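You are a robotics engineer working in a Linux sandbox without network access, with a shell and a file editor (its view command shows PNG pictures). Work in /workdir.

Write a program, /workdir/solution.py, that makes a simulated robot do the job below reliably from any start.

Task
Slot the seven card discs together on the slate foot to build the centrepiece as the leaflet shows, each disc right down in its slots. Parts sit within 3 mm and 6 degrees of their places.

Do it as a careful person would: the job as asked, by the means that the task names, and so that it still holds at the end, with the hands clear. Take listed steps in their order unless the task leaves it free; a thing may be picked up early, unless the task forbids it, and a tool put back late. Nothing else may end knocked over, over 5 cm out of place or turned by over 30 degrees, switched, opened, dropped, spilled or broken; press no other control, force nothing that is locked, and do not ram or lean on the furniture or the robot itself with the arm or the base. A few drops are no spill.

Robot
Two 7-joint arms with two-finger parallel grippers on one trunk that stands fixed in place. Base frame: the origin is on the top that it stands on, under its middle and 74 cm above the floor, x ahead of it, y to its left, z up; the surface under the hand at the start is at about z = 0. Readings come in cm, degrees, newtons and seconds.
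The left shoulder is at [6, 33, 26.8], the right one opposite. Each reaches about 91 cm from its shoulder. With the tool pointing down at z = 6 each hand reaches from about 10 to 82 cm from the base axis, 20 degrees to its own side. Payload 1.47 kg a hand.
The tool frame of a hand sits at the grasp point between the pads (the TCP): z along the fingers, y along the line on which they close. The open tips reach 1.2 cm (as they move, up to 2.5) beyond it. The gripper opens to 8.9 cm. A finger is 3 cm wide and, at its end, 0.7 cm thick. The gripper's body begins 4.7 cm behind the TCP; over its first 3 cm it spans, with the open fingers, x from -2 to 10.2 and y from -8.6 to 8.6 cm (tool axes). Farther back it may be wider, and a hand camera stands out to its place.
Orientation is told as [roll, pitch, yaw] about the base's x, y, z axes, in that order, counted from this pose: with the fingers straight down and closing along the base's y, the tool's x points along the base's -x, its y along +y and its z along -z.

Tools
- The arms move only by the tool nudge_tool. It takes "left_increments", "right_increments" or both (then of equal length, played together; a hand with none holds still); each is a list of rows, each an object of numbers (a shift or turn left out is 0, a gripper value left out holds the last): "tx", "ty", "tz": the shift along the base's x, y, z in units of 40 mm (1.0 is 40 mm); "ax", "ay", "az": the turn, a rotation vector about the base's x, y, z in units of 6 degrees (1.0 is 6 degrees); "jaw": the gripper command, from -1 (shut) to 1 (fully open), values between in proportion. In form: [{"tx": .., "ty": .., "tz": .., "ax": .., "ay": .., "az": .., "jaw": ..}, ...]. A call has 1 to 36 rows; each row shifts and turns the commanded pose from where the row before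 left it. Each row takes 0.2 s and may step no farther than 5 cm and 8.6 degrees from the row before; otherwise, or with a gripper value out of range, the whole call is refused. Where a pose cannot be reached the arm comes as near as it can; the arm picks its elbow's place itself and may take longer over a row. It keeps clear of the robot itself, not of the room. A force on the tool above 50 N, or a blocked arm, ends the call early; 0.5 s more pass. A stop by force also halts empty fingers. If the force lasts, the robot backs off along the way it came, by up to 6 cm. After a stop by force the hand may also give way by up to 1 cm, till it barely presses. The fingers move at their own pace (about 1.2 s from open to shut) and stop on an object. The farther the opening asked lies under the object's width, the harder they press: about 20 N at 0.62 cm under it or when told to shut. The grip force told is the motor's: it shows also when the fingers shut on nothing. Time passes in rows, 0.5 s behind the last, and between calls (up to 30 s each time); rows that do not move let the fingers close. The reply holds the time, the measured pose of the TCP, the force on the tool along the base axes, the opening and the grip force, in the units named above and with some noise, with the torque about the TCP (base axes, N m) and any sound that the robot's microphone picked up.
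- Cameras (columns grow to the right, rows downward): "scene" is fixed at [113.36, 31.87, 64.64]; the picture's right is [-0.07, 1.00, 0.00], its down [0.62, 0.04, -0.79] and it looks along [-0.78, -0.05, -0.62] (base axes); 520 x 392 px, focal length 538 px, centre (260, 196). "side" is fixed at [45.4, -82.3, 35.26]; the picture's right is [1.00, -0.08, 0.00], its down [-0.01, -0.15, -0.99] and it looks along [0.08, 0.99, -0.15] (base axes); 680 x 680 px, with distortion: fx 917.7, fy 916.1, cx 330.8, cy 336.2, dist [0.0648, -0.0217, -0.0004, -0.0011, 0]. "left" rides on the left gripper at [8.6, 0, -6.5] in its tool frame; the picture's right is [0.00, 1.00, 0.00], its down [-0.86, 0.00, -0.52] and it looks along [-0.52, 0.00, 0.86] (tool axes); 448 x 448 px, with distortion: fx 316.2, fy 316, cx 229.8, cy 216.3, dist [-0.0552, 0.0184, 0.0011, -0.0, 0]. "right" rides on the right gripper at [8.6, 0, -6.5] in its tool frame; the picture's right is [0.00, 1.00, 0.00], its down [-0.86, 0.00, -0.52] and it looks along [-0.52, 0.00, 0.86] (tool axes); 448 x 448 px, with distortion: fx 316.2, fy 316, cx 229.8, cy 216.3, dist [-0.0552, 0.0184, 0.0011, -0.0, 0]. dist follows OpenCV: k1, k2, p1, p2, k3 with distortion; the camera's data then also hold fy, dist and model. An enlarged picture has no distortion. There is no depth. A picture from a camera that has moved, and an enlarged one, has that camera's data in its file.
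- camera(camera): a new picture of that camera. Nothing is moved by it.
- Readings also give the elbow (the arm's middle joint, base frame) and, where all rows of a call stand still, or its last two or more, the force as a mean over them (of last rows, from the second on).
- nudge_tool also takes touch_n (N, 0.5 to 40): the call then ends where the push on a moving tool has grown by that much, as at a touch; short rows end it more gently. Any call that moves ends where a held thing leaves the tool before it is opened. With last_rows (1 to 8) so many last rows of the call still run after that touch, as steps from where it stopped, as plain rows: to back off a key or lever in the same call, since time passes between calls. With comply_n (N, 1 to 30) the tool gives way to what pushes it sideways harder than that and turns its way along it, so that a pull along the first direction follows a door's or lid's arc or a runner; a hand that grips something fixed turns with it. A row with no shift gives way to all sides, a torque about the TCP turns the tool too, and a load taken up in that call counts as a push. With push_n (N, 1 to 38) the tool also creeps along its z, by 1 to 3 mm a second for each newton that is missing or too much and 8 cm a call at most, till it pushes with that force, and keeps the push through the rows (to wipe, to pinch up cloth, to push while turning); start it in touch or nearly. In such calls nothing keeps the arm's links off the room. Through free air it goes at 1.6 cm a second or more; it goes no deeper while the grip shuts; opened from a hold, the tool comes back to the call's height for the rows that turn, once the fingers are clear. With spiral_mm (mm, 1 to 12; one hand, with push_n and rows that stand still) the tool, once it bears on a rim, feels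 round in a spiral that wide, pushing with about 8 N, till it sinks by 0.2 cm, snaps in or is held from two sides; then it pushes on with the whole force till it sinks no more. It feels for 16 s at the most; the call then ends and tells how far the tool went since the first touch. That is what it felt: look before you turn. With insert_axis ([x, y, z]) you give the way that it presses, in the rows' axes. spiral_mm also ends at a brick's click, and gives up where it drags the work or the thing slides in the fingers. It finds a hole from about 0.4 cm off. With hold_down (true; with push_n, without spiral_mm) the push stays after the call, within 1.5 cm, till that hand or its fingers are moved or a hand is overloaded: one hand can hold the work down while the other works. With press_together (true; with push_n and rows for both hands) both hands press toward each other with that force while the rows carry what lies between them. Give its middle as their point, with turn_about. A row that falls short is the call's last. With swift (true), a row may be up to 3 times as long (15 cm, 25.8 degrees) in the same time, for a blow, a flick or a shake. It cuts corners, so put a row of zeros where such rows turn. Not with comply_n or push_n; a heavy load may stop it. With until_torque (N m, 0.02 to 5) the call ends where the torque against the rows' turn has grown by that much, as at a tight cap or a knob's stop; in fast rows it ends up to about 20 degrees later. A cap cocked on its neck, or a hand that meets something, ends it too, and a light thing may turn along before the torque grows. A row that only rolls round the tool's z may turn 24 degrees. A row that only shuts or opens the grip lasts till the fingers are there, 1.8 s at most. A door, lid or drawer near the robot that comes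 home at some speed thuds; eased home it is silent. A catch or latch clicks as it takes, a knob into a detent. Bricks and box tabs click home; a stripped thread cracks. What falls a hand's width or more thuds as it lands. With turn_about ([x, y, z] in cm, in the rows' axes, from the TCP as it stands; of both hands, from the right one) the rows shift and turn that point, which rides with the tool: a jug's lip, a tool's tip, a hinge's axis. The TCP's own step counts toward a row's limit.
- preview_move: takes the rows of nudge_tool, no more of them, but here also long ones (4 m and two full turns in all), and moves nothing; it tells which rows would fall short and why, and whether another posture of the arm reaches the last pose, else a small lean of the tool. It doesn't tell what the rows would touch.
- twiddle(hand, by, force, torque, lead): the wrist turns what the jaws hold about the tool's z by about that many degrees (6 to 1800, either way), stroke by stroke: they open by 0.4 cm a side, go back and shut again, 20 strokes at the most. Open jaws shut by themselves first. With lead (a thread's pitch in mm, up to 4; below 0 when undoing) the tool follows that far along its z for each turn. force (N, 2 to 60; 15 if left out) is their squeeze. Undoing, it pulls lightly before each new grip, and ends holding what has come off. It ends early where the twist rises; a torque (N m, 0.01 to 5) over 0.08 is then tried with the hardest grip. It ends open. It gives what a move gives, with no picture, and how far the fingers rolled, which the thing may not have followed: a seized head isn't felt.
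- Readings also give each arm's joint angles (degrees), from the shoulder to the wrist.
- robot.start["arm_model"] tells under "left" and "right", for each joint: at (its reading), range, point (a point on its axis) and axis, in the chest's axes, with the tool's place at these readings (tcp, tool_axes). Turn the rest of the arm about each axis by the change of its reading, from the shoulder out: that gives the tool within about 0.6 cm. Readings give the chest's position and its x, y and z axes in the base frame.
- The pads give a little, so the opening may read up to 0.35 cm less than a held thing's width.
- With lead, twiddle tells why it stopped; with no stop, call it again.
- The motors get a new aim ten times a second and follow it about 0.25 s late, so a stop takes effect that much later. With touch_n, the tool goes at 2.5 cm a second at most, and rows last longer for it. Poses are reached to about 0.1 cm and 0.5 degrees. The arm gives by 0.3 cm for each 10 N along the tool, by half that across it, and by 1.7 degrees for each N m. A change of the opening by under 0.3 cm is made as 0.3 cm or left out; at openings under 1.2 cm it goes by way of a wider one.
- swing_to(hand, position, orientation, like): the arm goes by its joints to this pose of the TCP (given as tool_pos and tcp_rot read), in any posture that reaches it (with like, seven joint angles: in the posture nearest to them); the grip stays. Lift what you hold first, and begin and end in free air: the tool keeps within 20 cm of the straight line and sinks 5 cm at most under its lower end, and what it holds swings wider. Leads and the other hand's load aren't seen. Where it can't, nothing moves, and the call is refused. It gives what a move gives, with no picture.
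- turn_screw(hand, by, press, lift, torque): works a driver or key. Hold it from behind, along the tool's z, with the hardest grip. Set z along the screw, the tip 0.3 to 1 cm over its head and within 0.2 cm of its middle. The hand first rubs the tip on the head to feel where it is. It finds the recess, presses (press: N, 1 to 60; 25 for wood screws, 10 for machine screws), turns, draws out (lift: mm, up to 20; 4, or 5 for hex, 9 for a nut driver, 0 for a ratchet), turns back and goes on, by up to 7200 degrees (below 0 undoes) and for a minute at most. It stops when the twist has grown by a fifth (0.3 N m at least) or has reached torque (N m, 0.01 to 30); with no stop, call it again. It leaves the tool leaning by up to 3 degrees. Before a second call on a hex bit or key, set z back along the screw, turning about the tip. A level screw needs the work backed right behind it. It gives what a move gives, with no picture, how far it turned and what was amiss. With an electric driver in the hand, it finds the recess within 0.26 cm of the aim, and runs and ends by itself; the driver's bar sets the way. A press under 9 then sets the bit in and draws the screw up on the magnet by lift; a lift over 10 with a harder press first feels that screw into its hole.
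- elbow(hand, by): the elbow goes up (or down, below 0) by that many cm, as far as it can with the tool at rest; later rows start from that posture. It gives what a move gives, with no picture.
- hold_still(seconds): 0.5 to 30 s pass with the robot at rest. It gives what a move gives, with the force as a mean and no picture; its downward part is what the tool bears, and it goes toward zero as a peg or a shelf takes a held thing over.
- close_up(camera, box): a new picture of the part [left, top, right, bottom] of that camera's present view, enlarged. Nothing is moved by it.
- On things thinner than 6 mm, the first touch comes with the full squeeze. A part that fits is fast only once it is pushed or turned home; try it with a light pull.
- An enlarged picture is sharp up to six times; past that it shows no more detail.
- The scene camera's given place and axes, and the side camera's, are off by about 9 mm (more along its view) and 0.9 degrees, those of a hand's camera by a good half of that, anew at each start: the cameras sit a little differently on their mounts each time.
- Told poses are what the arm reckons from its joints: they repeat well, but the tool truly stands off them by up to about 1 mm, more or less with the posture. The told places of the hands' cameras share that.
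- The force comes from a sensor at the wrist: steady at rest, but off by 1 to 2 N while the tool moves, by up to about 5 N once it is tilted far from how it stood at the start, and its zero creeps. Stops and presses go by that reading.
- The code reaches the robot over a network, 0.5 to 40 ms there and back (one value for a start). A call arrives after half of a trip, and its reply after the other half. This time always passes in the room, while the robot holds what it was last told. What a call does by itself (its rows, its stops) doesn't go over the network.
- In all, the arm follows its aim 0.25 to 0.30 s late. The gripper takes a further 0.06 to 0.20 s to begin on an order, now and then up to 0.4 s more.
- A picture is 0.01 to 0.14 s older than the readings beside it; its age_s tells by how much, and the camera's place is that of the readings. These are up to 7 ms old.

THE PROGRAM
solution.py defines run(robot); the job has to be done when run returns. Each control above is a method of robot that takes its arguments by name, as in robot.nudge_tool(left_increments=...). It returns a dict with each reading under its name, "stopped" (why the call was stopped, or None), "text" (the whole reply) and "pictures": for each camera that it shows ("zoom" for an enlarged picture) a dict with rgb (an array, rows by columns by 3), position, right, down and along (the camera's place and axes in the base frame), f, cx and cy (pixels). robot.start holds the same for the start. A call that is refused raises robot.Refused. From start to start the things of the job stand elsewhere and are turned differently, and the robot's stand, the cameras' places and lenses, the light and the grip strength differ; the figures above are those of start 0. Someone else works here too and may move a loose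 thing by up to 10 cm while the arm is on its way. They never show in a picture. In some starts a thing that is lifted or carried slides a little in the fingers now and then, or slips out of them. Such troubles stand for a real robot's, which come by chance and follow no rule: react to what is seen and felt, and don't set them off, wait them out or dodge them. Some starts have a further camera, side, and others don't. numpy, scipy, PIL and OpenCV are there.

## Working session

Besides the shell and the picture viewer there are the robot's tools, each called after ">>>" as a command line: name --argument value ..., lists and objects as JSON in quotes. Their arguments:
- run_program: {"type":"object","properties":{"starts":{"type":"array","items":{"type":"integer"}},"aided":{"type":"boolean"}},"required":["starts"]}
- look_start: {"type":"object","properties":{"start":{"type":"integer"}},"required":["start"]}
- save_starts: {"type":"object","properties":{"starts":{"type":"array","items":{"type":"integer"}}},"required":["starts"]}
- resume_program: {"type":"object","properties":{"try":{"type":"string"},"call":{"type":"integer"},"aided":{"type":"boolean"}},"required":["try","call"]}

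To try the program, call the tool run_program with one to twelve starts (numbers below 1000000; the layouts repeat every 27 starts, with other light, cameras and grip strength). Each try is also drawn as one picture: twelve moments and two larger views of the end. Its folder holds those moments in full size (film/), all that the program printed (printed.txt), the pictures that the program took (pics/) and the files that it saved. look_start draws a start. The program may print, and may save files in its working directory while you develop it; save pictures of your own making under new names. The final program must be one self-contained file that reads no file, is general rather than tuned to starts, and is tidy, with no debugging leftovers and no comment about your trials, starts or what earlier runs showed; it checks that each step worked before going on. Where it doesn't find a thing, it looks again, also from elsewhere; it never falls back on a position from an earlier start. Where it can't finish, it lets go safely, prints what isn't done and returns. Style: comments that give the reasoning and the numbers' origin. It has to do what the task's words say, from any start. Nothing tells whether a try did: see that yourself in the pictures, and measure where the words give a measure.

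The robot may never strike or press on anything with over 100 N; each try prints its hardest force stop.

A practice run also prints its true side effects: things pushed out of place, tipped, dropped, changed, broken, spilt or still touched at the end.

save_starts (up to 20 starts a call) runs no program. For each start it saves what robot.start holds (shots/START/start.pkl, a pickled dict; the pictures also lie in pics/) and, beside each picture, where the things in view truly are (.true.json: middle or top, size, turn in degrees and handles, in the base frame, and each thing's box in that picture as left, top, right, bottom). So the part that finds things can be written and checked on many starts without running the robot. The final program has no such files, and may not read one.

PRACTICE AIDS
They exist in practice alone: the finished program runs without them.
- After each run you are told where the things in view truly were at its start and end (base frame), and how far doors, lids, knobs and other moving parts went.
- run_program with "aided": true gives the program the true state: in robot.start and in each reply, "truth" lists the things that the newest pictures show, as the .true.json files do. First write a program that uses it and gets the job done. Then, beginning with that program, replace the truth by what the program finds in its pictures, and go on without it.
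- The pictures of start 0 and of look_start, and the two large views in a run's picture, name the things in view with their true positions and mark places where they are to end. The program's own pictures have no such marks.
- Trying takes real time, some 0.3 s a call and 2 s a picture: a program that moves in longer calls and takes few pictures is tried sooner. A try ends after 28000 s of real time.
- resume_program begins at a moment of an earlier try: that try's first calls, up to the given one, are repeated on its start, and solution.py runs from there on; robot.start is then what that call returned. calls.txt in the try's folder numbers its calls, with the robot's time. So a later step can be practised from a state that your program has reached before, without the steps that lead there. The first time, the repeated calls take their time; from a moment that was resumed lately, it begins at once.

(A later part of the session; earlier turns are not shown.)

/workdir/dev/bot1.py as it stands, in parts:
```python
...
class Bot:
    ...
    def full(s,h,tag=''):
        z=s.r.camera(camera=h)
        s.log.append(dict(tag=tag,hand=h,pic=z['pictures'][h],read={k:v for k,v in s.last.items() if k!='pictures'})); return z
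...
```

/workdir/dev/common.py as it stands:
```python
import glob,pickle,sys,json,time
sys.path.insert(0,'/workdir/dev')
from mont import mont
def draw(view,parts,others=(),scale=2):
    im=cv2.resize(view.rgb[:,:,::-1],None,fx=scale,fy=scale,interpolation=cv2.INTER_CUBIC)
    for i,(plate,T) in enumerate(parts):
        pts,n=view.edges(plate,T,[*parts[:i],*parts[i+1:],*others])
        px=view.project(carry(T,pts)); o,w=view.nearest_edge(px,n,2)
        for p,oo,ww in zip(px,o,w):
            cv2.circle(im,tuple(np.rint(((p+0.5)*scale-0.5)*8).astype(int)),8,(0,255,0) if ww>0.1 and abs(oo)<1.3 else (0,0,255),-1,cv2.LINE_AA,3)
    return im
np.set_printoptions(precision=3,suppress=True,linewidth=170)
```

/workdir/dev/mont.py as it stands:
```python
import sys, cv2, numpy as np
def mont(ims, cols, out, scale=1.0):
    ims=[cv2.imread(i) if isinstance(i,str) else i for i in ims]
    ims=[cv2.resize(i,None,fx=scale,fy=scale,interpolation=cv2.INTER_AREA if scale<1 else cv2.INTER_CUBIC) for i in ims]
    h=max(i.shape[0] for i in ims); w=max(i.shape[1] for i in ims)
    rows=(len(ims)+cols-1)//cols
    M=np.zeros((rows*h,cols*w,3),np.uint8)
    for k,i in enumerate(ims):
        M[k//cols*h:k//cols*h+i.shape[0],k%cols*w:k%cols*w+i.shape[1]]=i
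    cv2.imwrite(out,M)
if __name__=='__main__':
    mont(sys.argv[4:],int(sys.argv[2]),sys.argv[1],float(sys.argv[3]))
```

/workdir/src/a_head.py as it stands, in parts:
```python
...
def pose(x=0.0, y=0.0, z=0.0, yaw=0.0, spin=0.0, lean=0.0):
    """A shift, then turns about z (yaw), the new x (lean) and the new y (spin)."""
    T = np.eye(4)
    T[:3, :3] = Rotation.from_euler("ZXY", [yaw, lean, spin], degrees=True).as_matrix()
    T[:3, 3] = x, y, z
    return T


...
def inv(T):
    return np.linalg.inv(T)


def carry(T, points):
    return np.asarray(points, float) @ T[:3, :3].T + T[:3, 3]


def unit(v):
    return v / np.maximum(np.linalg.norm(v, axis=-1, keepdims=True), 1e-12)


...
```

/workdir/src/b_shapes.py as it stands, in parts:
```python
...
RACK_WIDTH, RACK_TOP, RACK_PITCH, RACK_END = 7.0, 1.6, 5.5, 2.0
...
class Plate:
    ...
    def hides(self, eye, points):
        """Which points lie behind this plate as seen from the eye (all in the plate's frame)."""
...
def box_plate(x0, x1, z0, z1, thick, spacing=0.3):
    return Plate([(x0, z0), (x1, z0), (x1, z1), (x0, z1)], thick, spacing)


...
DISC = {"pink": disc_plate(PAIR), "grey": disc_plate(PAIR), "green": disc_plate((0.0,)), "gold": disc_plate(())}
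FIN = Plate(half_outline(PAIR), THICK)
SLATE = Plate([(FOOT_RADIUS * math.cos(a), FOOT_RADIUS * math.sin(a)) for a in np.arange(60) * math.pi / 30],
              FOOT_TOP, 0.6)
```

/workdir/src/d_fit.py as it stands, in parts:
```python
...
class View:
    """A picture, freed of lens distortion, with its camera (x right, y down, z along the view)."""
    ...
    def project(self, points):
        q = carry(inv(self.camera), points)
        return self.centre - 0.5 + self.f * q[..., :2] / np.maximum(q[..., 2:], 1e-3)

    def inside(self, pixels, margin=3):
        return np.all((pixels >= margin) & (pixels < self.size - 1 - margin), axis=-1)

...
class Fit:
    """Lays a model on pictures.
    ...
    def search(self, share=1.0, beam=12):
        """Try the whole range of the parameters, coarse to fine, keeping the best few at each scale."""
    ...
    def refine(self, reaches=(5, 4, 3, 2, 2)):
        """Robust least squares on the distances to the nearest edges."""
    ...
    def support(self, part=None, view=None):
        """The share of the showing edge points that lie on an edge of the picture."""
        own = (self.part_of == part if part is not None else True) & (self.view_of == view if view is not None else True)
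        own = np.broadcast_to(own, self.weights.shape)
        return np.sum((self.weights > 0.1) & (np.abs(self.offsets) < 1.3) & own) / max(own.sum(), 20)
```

```bash
cd /workdir; cat >> dev/common.py <<'E'
def truth(i):
    th=[]
    for j in [k for k in range(200) if k%27==i%27]:
        for f in glob.glob(f'/workdir/shots/{j}/pics/*.true.json'):
            for t in json.load(open(f))['things']:
                if 'size' in t and not any(u['name']==t['name'] and np.linalg.norm(np.subtract(u['centre'],t['centre']))<2 for u in th): th.append(t)
    out={'discs':[]}
    for t in th:
        T=pose(*t['centre'][:2],0,t['yaw'])
        if t['name']=='slate foot': out['foot']=T
        elif t['name']=='leaflet': out['leaflet']=T
        elif t['name']=='disc rack': out[4 if t['size'][1]>18 else 3]=T
    return out
E
cat > dev/t4.py <<'E'
for f in ('src/a_head.py','src/b_shapes.py','src/d_fit.py','dev/common.py'): exec(open(f).read())
import collections
S=collections.defaultdict(list); ims=[]
def rack(T,n):
    L=RACK_PITCH*(n-1)+4
    return [(box_plate(-3.5,3.5,0,1.6,L),T)]+[(DISC['gold'],T@pose(0,(k-(n-1)/2)*5.5,4.2)) for k in range(n)]
for i in range(40):
    s=pickle.load(open(f'shots/{i}/start.pkl','rb')); tr=truth(i)
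    if len(tr)<5: print(i,list(tr))
    for cam in ('scene','left','right','side'):
        v=View(s['pictures'][cam]); lg=np.log(cv2.blur(v.rgb.astype('f4'),(2,2))+4)
        def samp(P):
            px=v.project(P); px=np.rint(px[v.inside(px)]).astype(int)
            if len(px)<3: return None
            c=lg[px[:,1],px[:,0]]; return np.median(np.c_[c[:,0]-c[:,1],c[:,1]-c[:,2],c[:,1]],0)
        R={}
        for n,names in ((3,['grey','green','pink']),(4,['green','pink','grey','gold'])):
            if n not in tr or not v.inside(v.project(tr[n][:3,3]),20): continue
            P0=rack(np.eye(4),n)
            f=Fit([v],lambda x:[(p,tr[n]@pose(x[0],x[1],0,x[2])@T) for p,T in P0],[3,3,2]).search().refine((3,2,2))
            if f.support()<0.55: continue
            P=f.layout(f.x); eye=v.camera[:3,3]; T=P[0][1]
            def vis(pts,skip):
                for j,(p,W) in enumerate(P):
                    if j!=skip: pts=pts[~p.hides(carry(inv(W),eye),carry(inv(W),pts))]
                return pts
            R['wood']=samp(vis(carry(T,[(x,y,1.6) for x in np.arange(-2.5,3) for y in np.arange(-6,6.1,1)]),0))
            for k,nm in enumerate(names):
                W=P[k+1][1]; e=unit(carry(inv(W),eye))
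                if abs(e[1])>0.3: R[nm]=samp(vis(carry(W,[(x,0,z) for x in np.arange(-2.2,2.3,.5) for z in np.arange(0,2,.5)]),k+1))
            R['table']=samp(carry(T,[(x,y,0) for x in (-9,-7,7,9) for y in np.arange(-6,6.1,1)]))
        if v.inside(v.project(tr['foot'][:3,3]),20):
            P0=[(FIN,pose(0,k*2,2)) for k in (-1,1)]+[(SLATE,pose(0,0,1,lean=90))]
            f=Fit([v],lambda x:[(p,tr['foot']@pose(x[0],x[1],0,x[2])@T) for p,T in P0],[3,3,2]).search().refine((3,2,2))
            if f.support()>0.5:
                T=tr['foot']@pose(f.x[0],f.x[1],0,f.x[2])
                R['slate']=samp(carry(T,[(5*math.cos(a),5*math.sin(a),2) for a in np.arange(0,6.28,.2)]))
                if abs(unit(carry(inv(T),v.camera[:3,3]))[1])>0.3: R['brass']=samp(carry(T,[(x,y,z) for x in (-1,0,1) for y in (-2,2) for z in (3.5,4,4.5)]))
        if 'leaflet' in tr and cam=='scene':
            R['paper']=samp(carry(tr['leaflet'],[(x,-9.65+13.4*t,26.5*t) for x in np.arange(-18,19,2) for t in (.1,.3,.5,.7)]))
            g=np.mgrid[0:320,0:460]/10.; t=(31-g[0])/29.7
            px=v.project(carry(tr['leaflet'],np.stack([g[1]-23,-9.65+13.4*t,26.5*t],-1))).astype('f4')
            if i in (2,3,4,5,6,11): ims.append(cv2.remap(v.rgb[:,:,::-1],px,None,cv2.INTER_LINEAR))
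        for k,c in R.items():
            if c is not None: S[k].append(np.r_[c,c-R['wood'] if R.get('wood') is not None else [np.nan]*3])
im=np.full((640,1380,3),255,np.uint8)
for j,(k,c) in enumerate(S.items()):
    c=np.array(c); print(k,len(c),np.nanmedian(c,0),1.48*np.nanmedian(abs(c-np.nanmedian(c,0)),0))
    col=dict(wood=(30,110,200),grey=(150,150,150),green=(0,200,0),pink=(180,130,255),gold=(0,220,230),table=(160,130,0),slate=(0,0,0),brass=(0,70,100),paper=(255,0,255))[k]
    for a in c:
        cv2.circle(im,(int(350+a[0]*400),int(500-a[1]*300)),3,col,-1)
        if np.isfinite(a[3]): cv2.circle(im,(int(1200+a[3]*400),int(350-a[4]*300)),3,col,-1)
mont(ims,3,'view/m.png'); cv2.imwrite('view/m.png',np.vstack([im,cv2.imread('view/m.png')]))
E
python3 dev/t4.py
```

```text
1 ['discs', 'foot', 'leaflet', 3]
10 ['discs', 'foot', 'leaflet', 4]
14 ['discs', 'foot', 'leaflet', 4]
16 ['discs', 'foot', 'leaflet', 4]
17 ['discs', 'foot', 3]
18 ['discs', 'foot', 'leaflet', 3]
19 ['discs', 'foot', 'leaflet', 3]
24 ['discs', 'foot', 'leaflet', 3]
26 ['discs', 'foot', 'leaflet', 3]
28 ['discs', 'foot', 'leaflet', 3]
37 ['discs', 'foot', 'leaflet', 4]
wood 113 [0.217 0.245 4.58  0.    0.    0.   ] [0.051 0.067 0.247 0.    0.    0.   ]
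grey 78 [ 0.018  0.007  4.767 -0.209 -0.235  0.251] [0.051 0.065 0.305 0.034 0.096 0.214]
green 78 [-0.249  0.248  4.7   -0.469 -0.001  0.185] [0.088 0.058 0.317 0.089 0.088 0.246]
pink 78 [ 0.304  0.03   4.472  0.078 -0.227 -0.044] [0.046 0.051 0.283 0.029 0.063 0.206]
table 115 [-0.256 -0.067  4.692 -0.479 -0.315  0.063] [0.055 0.036 0.194 0.06  0.048 0.126]
gold 48 [ 0.204  0.406  4.704 -0.009  0.144  0.212] [0.05  0.074 0.254 0.073 0.072 0.274]
slate 111 [-0.03  -0.098  4.363 -0.25  -0.349 -0.248] [0.031 0.04  0.199 0.035 0.077 0.157]
brass 71 [ 0.187  0.813  3.717 -0.029  0.579 -0.864] [0.046 0.108 0.271 0.035 0.113 0.175]
paper 39 [-0.001 -0.016  5.125 -0.232 -0.276  0.547] [0.028 0.029 0.154 0.028 0.071 0.179]
```

View /workdir/view/m.png

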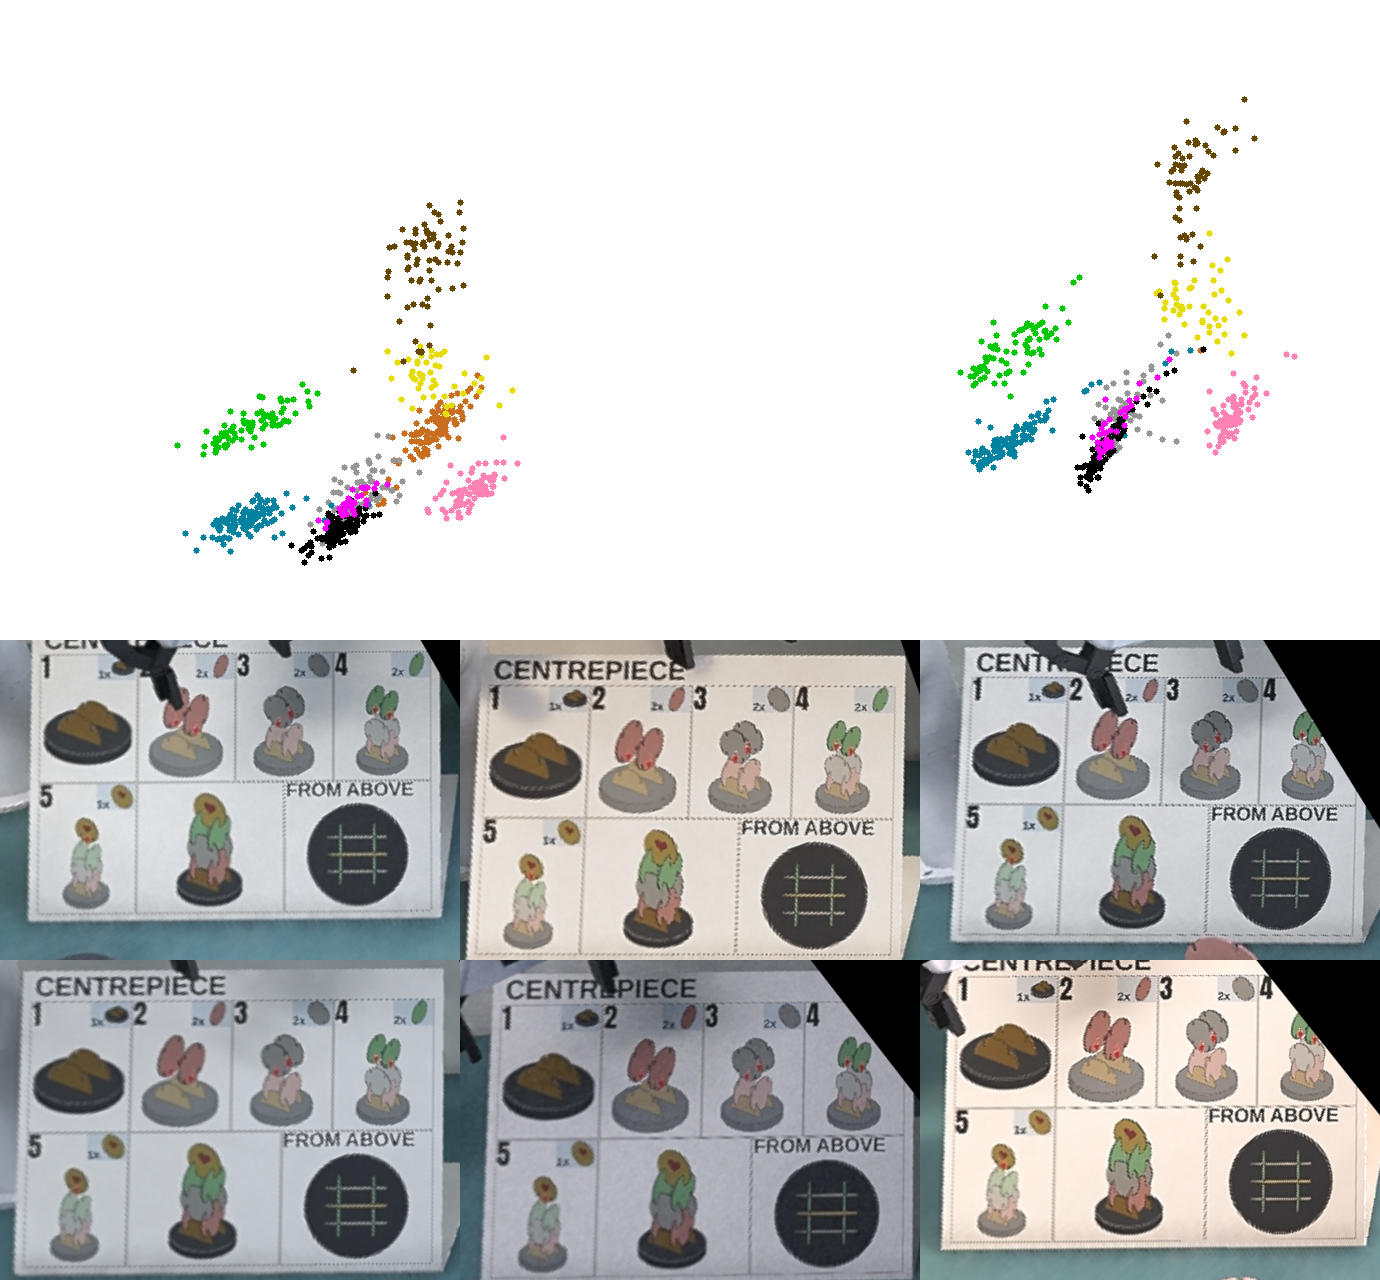

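```bash
cd /workdir && ls -R src dev | head -50 && cat src/a_head.py src/b_shapes.py
```

```text
dev:
bot1.py
common.py
k0.py
kin.py
lib0.py
ls.py
mont.py
t1.py
t2.py
t3.py
t4.py

src:
a_head.py
b_shapes.py
c_arm.py
d_fit.py
"""Build the slotted-disc centrepiece on its slate foot.

Lengths are in cm, angles in degrees, poses are 4x4 matrices in the robot's base frame.
"""
import itertools
import math

import cv2
import numpy as np
from scipy import ndimage
from scipy.spatial.transform import Rotation

HANDS = ("left", "right")


class Trouble(Exception):
    """A step that did not work out."""


# ---------------------------------------------------------------- poses

def pose(x=0.0, y=0.0, z=0.0, yaw=0.0, spin=0.0, lean=0.0):
    """A shift, then turns about z (yaw), the new x (lean) and the new y (spin)."""
    T = np.eye(4)
    T[:3, :3] = Rotation.from_euler("ZXY", [yaw, lean, spin], degrees=True).as_matrix()
    T[:3, 3] = x, y, z
    return T


def angles(T):
    """The yaw, spin and lean of a pose."""
    yaw, lean, spin = Rotation.from_matrix(T[:3, :3]).as_euler("ZXY", degrees=True)
    return yaw, spin, lean


def twist(v):
    """The pose for a shift v[:3] and a rotation vector v[3:]."""
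    T = np.eye(4)
    T[:3, :3] = cv2.Rodrigues(np.radians(np.asarray(v[3:], float)))[0]
    T[:3, 3] = v[:3]
    return T


def rotvec(R):
    return Rotation.from_matrix(R[:3, :3]).as_rotvec(degrees=True)


def inv(T):
    return np.linalg.inv(T)


def carry(T, points):
    return np.asarray(points, float) @ T[:3, :3].T + T[:3, 3]


def unit(v):
    return v / np.maximum(np.linalg.norm(v, axis=-1, keepdims=True), 1e-12)


def wrap(angle, period=360.0):
    return (angle + period / 2) % period - period / 2


DOWN = np.diag([-1.0, 1.0, -1.0, 1.0])      # the tool's axes at roll = pitch = yaw = 0


# ---------------------------------------------------------------- the parts' shapes

# Sizes of the kit, measured in enlarged pictures.
RADIUS, THICK = 3.5, 0.25       # a disc; the foot's two brass fins are halves of one
HALF_SPAN = 2.0                 # a slot's distance from the disc's upright middle line
SLOT_HALF, SLOT_DEPTH = 0.15, 1.07
FLARE_HALF, FLARE_DEPTH = 0.30, 0.33
FOOT_RADIUS, FOOT_TOP = 6.0, 2.0
RACK_WIDTH, RACK_TOP, RACK_PITCH, RACK_END = 7.0, 1.6, 5.5, 2.0
RACK_DISC_Z = 4.2               # height of a disc's middle while it stands in a rack


class Plate:
    """An outline in the x-z plane, anticlockwise, made thick along y."""

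    def __init__(self, outline, thick, spacing=0.12):
        self.half = thick / 2
        a = np.array(outline, float)
        step = np.roll(a, -1, 0) - a
        ahead = np.insert(unit(step), 1, 0, axis=1)
        across = np.array([0.0, 1.0, 0.0])
        outward = np.cross(across, ahead)
        edges = []              # point, direction, the two faces that meet there, whether they form a corner
        for i, (x, z) in enumerate(a):
            count = max(1, round(math.hypot(*step[i]) / spacing))
            for s, side in itertools.product((np.arange(count) + 0.5) / count, (-1, 1)):
                point = x + s * step[i, 0], side * self.half, z + s * step[i, 1]
                edges.append((point, ahead[i], side * across, outward[i], True))
            count = max(2, round(thick / spacing))
            for s in (np.arange(count) + 1.0) / (count + 1) - 0.5:
                edges.append(((x, s * thick, z), across, outward[i - 1], outward[i], outward[i - 1] @ outward[i] < 0.9))
        self.points, self.directions, self.face_a, self.face_b, self.sharp = (np.array(e) for e in zip(*edges))
        self.low, self.high = np.insert(a.min(0), 1, -self.half), np.insert(a.max(0), 1, self.half)
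        self.cell = np.ptp(a, axis=0).max() / 700
        self.solid = np.zeros((702, 702), np.uint8)
        cv2.fillPoly(self.solid, [np.rint((a - a.min(0)) / self.cell).astype(np.int32)], 1)
        self.solid = cv2.erode(self.solid, np.ones((3, 3)))

    def hides(self, eye, points):
        """Which points lie behind this plate as seen from the eye (all in the plate's frame)."""
        ray = points - eye
        ray[np.abs(ray) < 1e-9] = 1e-9
        ends = (self.low + 0.005 - eye) / ray, (self.high - 0.005 - eye) / ray
        enter = np.maximum(np.minimum(*ends).max(1), 0)
        leave = np.minimum(np.maximum(*ends).min(1), 1 - 0.03 / np.linalg.norm(ray, axis=1))
        hidden = enter < leave
        t = np.linspace(enter[hidden], leave[hidden], 9)
        at = np.rint((eye + t[..., None] * ray[hidden] - self.low) / self.cell).astype(int)
        hidden[hidden] = self.solid[at[..., 2], at[..., 0]].any(0)
        return hidden

    def showing(self, eye):
        """Which edge points lie on an outline or on a corner that faces the eye."""
        a, b = (np.sum((eye - self.points) * face, 1) > 0 for face in (self.face_a, self.face_b))
        return (a != b) | (a & self.sharp)


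def rim(x):
    """Height of a disc's rim above its middle at x."""
    return math.sqrt(RADIUS ** 2 - x * x)


def half_outline(slots):
    """The upper half of a disc, from right to left, with a flared slot at each x in slots."""
    def arc(x0, x1):
        a0, a1 = math.acos(x0 / RADIUS), math.acos(x1 / RADIUS)
        return [(RADIUS * math.cos(a), RADIUS * math.sin(a)) for a in np.linspace(a0, a1, 2 + int((a1 - a0) / 0.04))]

    points, start = [], RADIUS
    for x in sorted(slots, reverse=True):
        neck = rim(x) - FLARE_DEPTH
        walls = []
        for side in (1, -1):
            wall = [(x + side * SLOT_HALF, rim(x) - SLOT_DEPTH), (x + side * SLOT_HALF, neck)]
            # The flare widens until it meets the rim, or else goes on straight up to it.
            flare = np.linspace(wall[1], (x + side * FLARE_HALF, rim(x)), 60)
            end_x, end_z = flare[np.hypot(*flare.T) < RADIUS][-1]
            if rim(end_x) - end_z > 0.02:
                wall.append((end_x, end_z))
            walls.append(wall + [(end_x, rim(end_x))])
        points += arc(start, walls[0][-1][0])[:-1] + walls[0][::-1] + walls[1][:-1]
        start = walls[1][-1][0]
    return points + arc(start, -RADIUS)


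def disc_plate(top_slots):
    lower = [(-x, -z) for x, z in half_outline((-HALF_SPAN, HALF_SPAN))]
    return Plate(half_outline(top_slots)[:-1] + lower[:-1], THICK)


def box_plate(x0, x1, z0, z1, thick, spacing=0.3):
    return Plate([(x0, z0), (x1, z0), (x1, z1), (x0, z1)], thick, spacing)


PAIR = (-HALF_SPAN, HALF_SPAN)
DISC = {"pink": disc_plate(PAIR), "grey": disc_plate(PAIR), "green": disc_plate((0.0,)), "gold": disc_plate(())}
FIN = Plate(half_outline(PAIR), THICK)
SLATE = Plate([(FOOT_RADIUS * math.cos(a), FOOT_RADIUS * math.sin(a)) for a in np.arange(60) * math.pi / 30],
              FOOT_TOP, 0.6)
```

```bash
cd /workdir && cat src/c_arm.py src/d_fit.py
```

```text
# ---------------------------------------------------------------- the arms' geometry

def balls(a, b, radius, count):
    """Spheres (x, y, z, radius) strung from a to b."""
    return [(*p, radius) for p in np.linspace(a, b, count)]


# Points on the seven joint axes and the TCP, from the shoulder, with all joints at zero
# (robot.start["arm_model"] turned back to zero).  Joints 1, 3, 5, 7 then turn about z and
# the others about y; the left arm is the right one's mirror image.
JOINTS = np.array([[0, 0, 0], [0, 0, 0], [0, 0, 29.3], [5.25, 0, 29.3],
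                   [-2.5, 0, 63.55], [-2.5, 0, 63.55], [-10.1, 0, 73.25]])
TCP_AT_ZERO = pose(-10.1, 0, 88.24, yaw=180)
# Spheres that cover the column and links 1 to 6 in that posture, sized from side views.
LINK_BALLS = [balls((0, 0, -24), (0, 0, -11), 5.0, 4),
              balls((0, 0, -6), (0, 0, 0), 5.2, 2),
              balls((0, 6, 0), (0, 6, 7), 5.2, 2) + balls((0, 4, 13), (0, 0, 19), 4.8, 2),
              balls((0, 0, 23), (5.25, 0, 29.3), 5.0, 2),
              balls((5.25, -6, 29.3), (1, -5.5, 37), 4.8, 3) + balls((-2.5, -2, 44), (-2.5, 0, 50), 4.5, 2),
              balls((-2.5, 0, 54), (-2.5, 5, 63.5), 4.3, 3),
              balls((-2.5, 0, 63.5), (-10.1, 0, 63.5), 4.5, 2) + [(-10.1, 0, 69, 4.3)]]
# The same in the tool's frame: gripper body, camera and its stalk, the box opposite, knuckles.
HAND_BALLS = (balls((0, -2, -9), (0, 2, -9), 3.8, 2) + [(0, 0, -14, 4.5)]
              + [(9.7, 0, -7.6, 2.3), (6, 0, -10.5, 1.5), (-4.7, 0, -11, 2.5)]
              + balls((0, -3, -5), (0, 3, -5), 2.2, 2))
# The trunk between the arms, in the base frame: socket, bracket and the mast leaning back.
TRUNK_BALLS = np.array([(0, 0, 3, 5), (0, 0, 8, 4.5), (5.3, 0, 11.3, 2.8), (-5, 0, 12, 4.5)]
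                       + balls((-1, 0, 14), (-16, 0, 80), 2.5, 14))


def turn(axis, degrees):
    """Rotation matrices about x, y or z (axis 0, 1, 2) for an array of angles."""
    K = np.cross(np.eye(3), np.eye(3)[axis])
    a = np.radians(degrees)[..., None, None]
    return np.eye(3) + np.sin(a) * K + (1 - np.cos(a)) * (K @ K)


class Arm:
    """Forward and inverse kinematics of one arm, for many postures at once."""

    def __init__(self, model, chest):
        self.low, self.high = np.array(model["range"]).T
        self.shoulder = np.add(chest, model["point"][0])
        self.mirror = np.sign(model["axis"][0][2])
        self.signs = np.where(np.arange(7) % 2, 1.0, self.mirror)
        self.radii = np.array([b[3] for link in LINK_BALLS + [HAND_BALLS] for b in link])
        self.link = np.array([i for i, link in enumerate(LINK_BALLS + [HAND_BALLS]) for _ in link])

    def frames(self, q):
        """Poses of the column, links 1 to 6 and the tool: (postures, 8, 4, 4)."""
        q = np.atleast_2d(q) * self.signs
        T = np.tile(pose(*self.shoulder), (len(q), 8, 1, 1))
        for i in range(7):
            step = np.tile(np.eye(4), (len(q), 1, 1))
            step[:, :3, :3] = turn(1 if i % 2 else 2, q[:, i])
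            step[:, :3, 3] = JOINTS[i] - step[:, :3, :3] @ JOINTS[i]
            T[:, i + 1] = T[:, i] @ step
        T[:, 7] = T[:, 7] @ TCP_AT_ZERO
        return T

    def tool(self, q):
        return self.frames(q)[0, 7]

    def centres(self, frames):
        """Where the covering spheres are: (postures, spheres, 3)."""
        local = np.array([(b[0], b[1] * self.mirror, b[2], 1) for link in LINK_BALLS + [HAND_BALLS] for b in link])
        return np.einsum("nsij,sj->nsi", frames[:, self.link, :3], local)

    def postures(self, T):
        """All postures that put the tool at T, with joint 7 as the free parameter."""
        q7 = np.arange(-170.0, 171.0, 2.0)
        R6 = (T @ inv(TCP_AT_ZERO))[:3, :3] @ turn(2, -q7)
        wrist = T[:3, 3] - self.shoulder - R6 @ (TCP_AT_ZERO[:3, 3] - JOINTS[4])
        upper, fore = JOINTS[3], JOINTS[4] - JOINTS[3]
        with np.errstate(invalid="ignore"):
            # The wrist's distance from the shoulder fixes the elbow's bend.
            cos = (np.sum(wrist ** 2, 1) - upper @ upper - fore @ fore) / (2 * math.hypot(*upper) * math.hypot(*fore))
            q4 = np.degrees(np.arccos(cos) + math.atan2(upper[0], upper[2]) - math.atan2(fore[0], fore[2]))
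            # The line from shoulder to wrist, seen from link 4 and from link 6, gives joints 5 and 6.
            v = turn(1, -q4) @ upper + fore
            w = np.einsum("nji,nj->ni", R6, wrist)
            bend = np.degrees(np.arcsin(-w[:, 1] / v[:, 0]))
        found = []
        for q5 in (bend, wrap(180 - bend)):
            q6 = wrap(np.degrees(np.arctan2(np.cos(np.radians(q5)) * v[:, 0], v[:, 2]) - np.arctan2(w[:, 0], w[:, 2])))
            R3 = R6 @ turn(1, -q6) @ turn(2, -q5) @ turn(1, -q4)
            for s in (1, -1):
                q1 = np.degrees(np.arctan2(s * R3[:, 1, 2], s * R3[:, 0, 2]))
                q2 = s * np.degrees(np.arccos(np.clip(R3[:, 2, 2], -1, 1)))
                q3 = np.degrees(np.arctan2(s * R3[:, 2, 1], -s * R3[:, 2, 0]))
                found.append(np.c_[q1, q2, q3, q4, q5, q6, q7] * self.signs)
        q = np.vstack(found)
        return q[np.all((q > self.low + 3) & (q < self.high - 3), axis=1)]


# ---------------------------------------------------------------- fitting shapes to pictures

class View:
    """A picture, freed of lens distortion, with its camera (x right, y down, z along the view)."""

    def __init__(self, picture):
        self.f, self.centre = picture["f"], np.array([picture["cx"], picture["cy"]])
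        self.rgb = np.ascontiguousarray(picture["rgb"], np.uint8)
        if "dist" in picture:
            lens = [np.array([[self.f, 0, self.centre[0] - 0.5], [0, fy, self.centre[1] - 0.5], [0, 0, 1]])
                    for fy in (picture["fy"], self.f)]
            self.rgb = cv2.undistort(self.rgb, lens[0], np.array(picture["dist"], float), None, lens[1])
        self.size = np.array(self.rgb.shape[1::-1])
        self.camera = np.eye(4)
        self.camera[:3, :3] = Rotation.from_matrix(np.c_[picture["right"], picture["down"], picture["along"]]).as_matrix()
        self.camera[:3, 3] = picture["position"]
        self.in_front = []          # (plate, pose) of things that only hide others, like the fingers
        # The square root evens out edges in shadow and in light.
        self.smooth = cv2.GaussianBlur(16 * np.sqrt(self.rgb.astype(np.float32) + 12), (0, 0), 0.9)
        self.slopes = [cv2.Sobel(self.smooth, cv2.CV_32F, dx, 1 - dx, scale=1 / 8) for dx in (1, 0)]
        self.steepness = np.sqrt(np.sum(self.slopes[0] ** 2 + self.slopes[1] ** 2, 2)) + 1e-6
        self.grain = max(0.4, float(np.median(self.steepness)))     # most pixels lie on no edge

    def project(self, points):
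        q = carry(inv(self.camera), points)
        return self.centre - 0.5 + self.f * q[..., :2] / np.maximum(q[..., 2:], 1e-3)

    def inside(self, pixels, margin=3):
        return np.all((pixels >= margin) & (pixels < self.size - 1 - margin), axis=-1)

    def pixels_per_cm(self, point):
        return self.f / np.linalg.norm(point - self.camera[:3, 3])

    def edges(self, plate, T, others=()):
        """Points of a plate's edges that show here (plate's frame), and their normals in the picture."""
        eye = self.camera[:3, 3]
        index = np.flatnonzero(plate.showing(carry(inv(T), eye)))
        index = index[self.inside(self.project(carry(T, plate.points[index])))]
        for other, where in [(plate, T), *others, *self.in_front]:
            index = index[~other.hides(carry(inv(where), eye), carry(inv(where) @ T, plate.points[index]))]
        points = plate.points[index]
        along = self.project(carry(T, points + 0.01 * plate.directions[index])) - self.project(carry(T, points))
        # An edge that points at the camera shrinks to nothing and has no normal.
        long_enough = np.linalg.norm(along, axis=1) > 0.002 * self.pixels_per_cm(T[:3, 3])
        return points[long_enough], unit(along[long_enough])[:, ::-1] * [1, -1]

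    def certainty(self, steepness):
        """0 for a change of colour that grain could make, rising to 1 for a clear edge."""
        return np.clip((steepness - 1.6 * self.grain) / (2 + 2 * self.grain), 0, 1)

    def nearest_edge(self, pixels, normals, reach):
        """Distance along each normal to the likeliest edge, and that edge's certainty."""
        if not len(pixels):
            return np.zeros(0), np.zeros(0)
        grid = (pixels[:, None, None] + np.arange(-reach - 2, reach + 3)[:, None, None] * normals[:, None, None]
                + np.arange(-1, 2)[:, None] * (normals[:, ::-1] * [1, -1])[:, None, None]).astype(np.float32)
        colours = cv2.remap(self.smooth, grid.reshape(len(pixels), -1, 2), None, cv2.INTER_LINEAR,
                            borderMode=cv2.BORDER_REPLICATE).reshape(*grid.shape[:3], 3).mean(2)
        g = np.linalg.norm(colours[:, 2:] - colours[:, :-2], axis=2) / 2
        before, here, after = g[:, :-2], g[:, 1:-1], g[:, 2:]
        offsets = np.arange(-reach, reach + 1) + 0.5 * (before - after) / np.minimum(before - 2 * here + after, -1e-6)
        weight = np.where((here >= before) & (here > after), self.certainty(here), 0)
        best = np.argmax(weight * np.exp(-1.5 * np.minimum(np.abs(offsets) / reach, 3) ** 2), axis=1)
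        rows = np.arange(len(pixels))
        return np.where(weight[rows, best] > 0, offsets[rows, best], 0), weight[rows, best]

    def edge_maps(self, tolerance):
        """For eight directions, how much of such an edge lies within so many pixels."""
        size = 2 * int(tolerance / 2) + 1
        maps = []
        for a in np.arange(8) * math.pi / 8:
            g = np.linalg.norm(self.slopes[0] * math.cos(a) + self.slopes[1] * math.sin(a), axis=2)
            g = cv2.dilate(cv2.blur(self.certainty(g) * (g / self.steepness) ** 8, (3, 3)), np.ones((size, size)))
            maps.append(cv2.GaussianBlur(g, (0, 0), max(0.5, tolerance / 2)))
        return np.array(maps)


class Fit:
    """Lays a model on pictures.

    layout(x) gives the model as a list of (plate, pose) for parameters x that are within about
    `spread` of zero.  `others` only hide parts of it.  cameras(x), if given, moves the views too.
    """

    def __init__(self, views, layout, spread, others=(), cameras=None):
        self.views, self.layout, self.others, self.cameras = views, layout, list(others), cameras
        self.spread = np.array(spread, float)
        self.x = np.zeros(len(spread))

    def parts(self, x):
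        if self.cameras:
            for view, camera in zip(self.views, self.cameras(x)):
                view.camera = camera
        return self.layout(x)

    def linearise(self):
        """The model's edge points in all views, and how their pixels move with the parameters."""
        parts = self.parts(self.x)
        groups = [(k, i, *view.edges(plate, T, parts[:i] + parts[i + 1:] + self.others))
                  for k, view in enumerate(self.views) for i, (plate, T) in enumerate(parts)]

        def pixels(x):
            poses = [T for _, T in self.parts(x)]
            return np.vstack([self.views[k].project(carry(poses[i], points)) for k, i, points, _ in groups])

        moved = np.stack([pixels(self.x + d) for d in np.diag(self.spread / 1000)], axis=-1)
        self.pixels = pixels(self.x)
        self.slope = (moved - self.pixels[..., None]) * 1000
        self.normals = np.vstack([g[3] for g in groups])
        self.view_of, self.part_of = (np.concatenate([np.full(len(g[2]), g[j]) for g in groups]) for j in (0, 1))
        self.across = np.einsum("ni,nij->nj", self.normals, self.slope)

    def search(self, share=1.0, beam=12):
        """Try the whole range of the parameters, coarse to fine, keeping the best few at each scale."""
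        self.linearise()
        if len(self.pixels) < 10:
            return self
        some = slice(None, None, 1 + len(self.pixels) // 400)
        pixels, slope, view_of = self.pixels[some], self.slope[some] * share, self.view_of[some]
        direction = np.rint(np.arctan2(*self.normals[some].T[::-1]) * 8 / math.pi).astype(int) % 8
        # Step along the combinations of parameters that move the edges independently, each by a like number of pixels.
        _, gain, axes = np.linalg.svd(self.across * share / math.sqrt(len(self.across)), full_matrices=False)
        gain, reach = np.maximum(gain, 1e-6), np.abs(axes).sum(1)
        step = 1.5
        while np.prod(2 * np.rint(gain * reach / step) + 1) > 30000:
            step *= 2
        tries, counts = np.zeros((1, len(self.x))), np.rint(gain * reach / step)
        while step > 1:
            around = np.array(list(itertools.product(*(np.arange(-c, c + 1) for c in counts)))) * step / gain @ axes
            tries = np.unique((tries[:, None] + around).reshape(-1, len(self.x)).round(6), axis=0)
            tries = tries[np.abs(tries).max(1) <= max(1.15, np.abs(tries).max(1).min())]
            score = np.zeros(len(tries))
            for k, view in enumerate(self.views):
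                own, maps = view_of == k, view.edge_maps(1.3 * step)
                for rows in np.array_split(np.arange(len(tries)), 1 + len(tries) // 2000):
                    at = np.clip(pixels[own] + np.moveaxis(slope[own] @ tries[rows].T, -1, 0) + 0.5, 0, view.size - 1).astype(int)
                    score[rows] += maps[direction[own], at[..., 1], at[..., 0]].sum(1)
            tries = tries[np.argsort(-score)[:beam]]
            step /= 2
            counts = np.minimum(np.rint(gain * reach / step), 1)
        self.x = self.x + tries[0] * share * self.spread
        return self

    def match(self, reach):
        self.linearise()
        self.offsets, self.weights = np.zeros((2, len(self.pixels)))
        for k, view in enumerate(self.views):
            own = self.view_of == k
            self.offsets[own], self.weights[own] = view.nearest_edge(self.pixels[own], self.normals[own], reach)

    def refine(self, reaches=(5, 4, 3, 2, 2)):
        """Robust least squares on the distances to the nearest edges."""
        for reach in reaches:
            self.match(reach)
            step = np.zeros(len(self.x))
            for _ in range(6):
                # Far misses belong to other edges and count for little.
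                w = self.weights / (1 + ((self.across @ step - self.offsets) / (reach / 2.5)) ** 2) ** 2
                normal = (self.across.T * w) @ self.across + np.eye(len(step))
                step = np.linalg.solve(normal, (self.across.T * w) @ self.offsets - self.x / self.spread)
            self.x = self.x + step * self.spread
        self.match(2)
        return self

    def support(self, part=None, view=None):
        """The share of the showing edge points that lie on an edge of the picture."""
        own = (self.part_of == part if part is not None else True) & (self.view_of == view if view is not None else True)
        own = np.broadcast_to(own, self.weights.shape)
        return np.sum((self.weights > 0.1) & (np.abs(self.offsets) < 1.3) & own) / max(own.sum(), 20)
```

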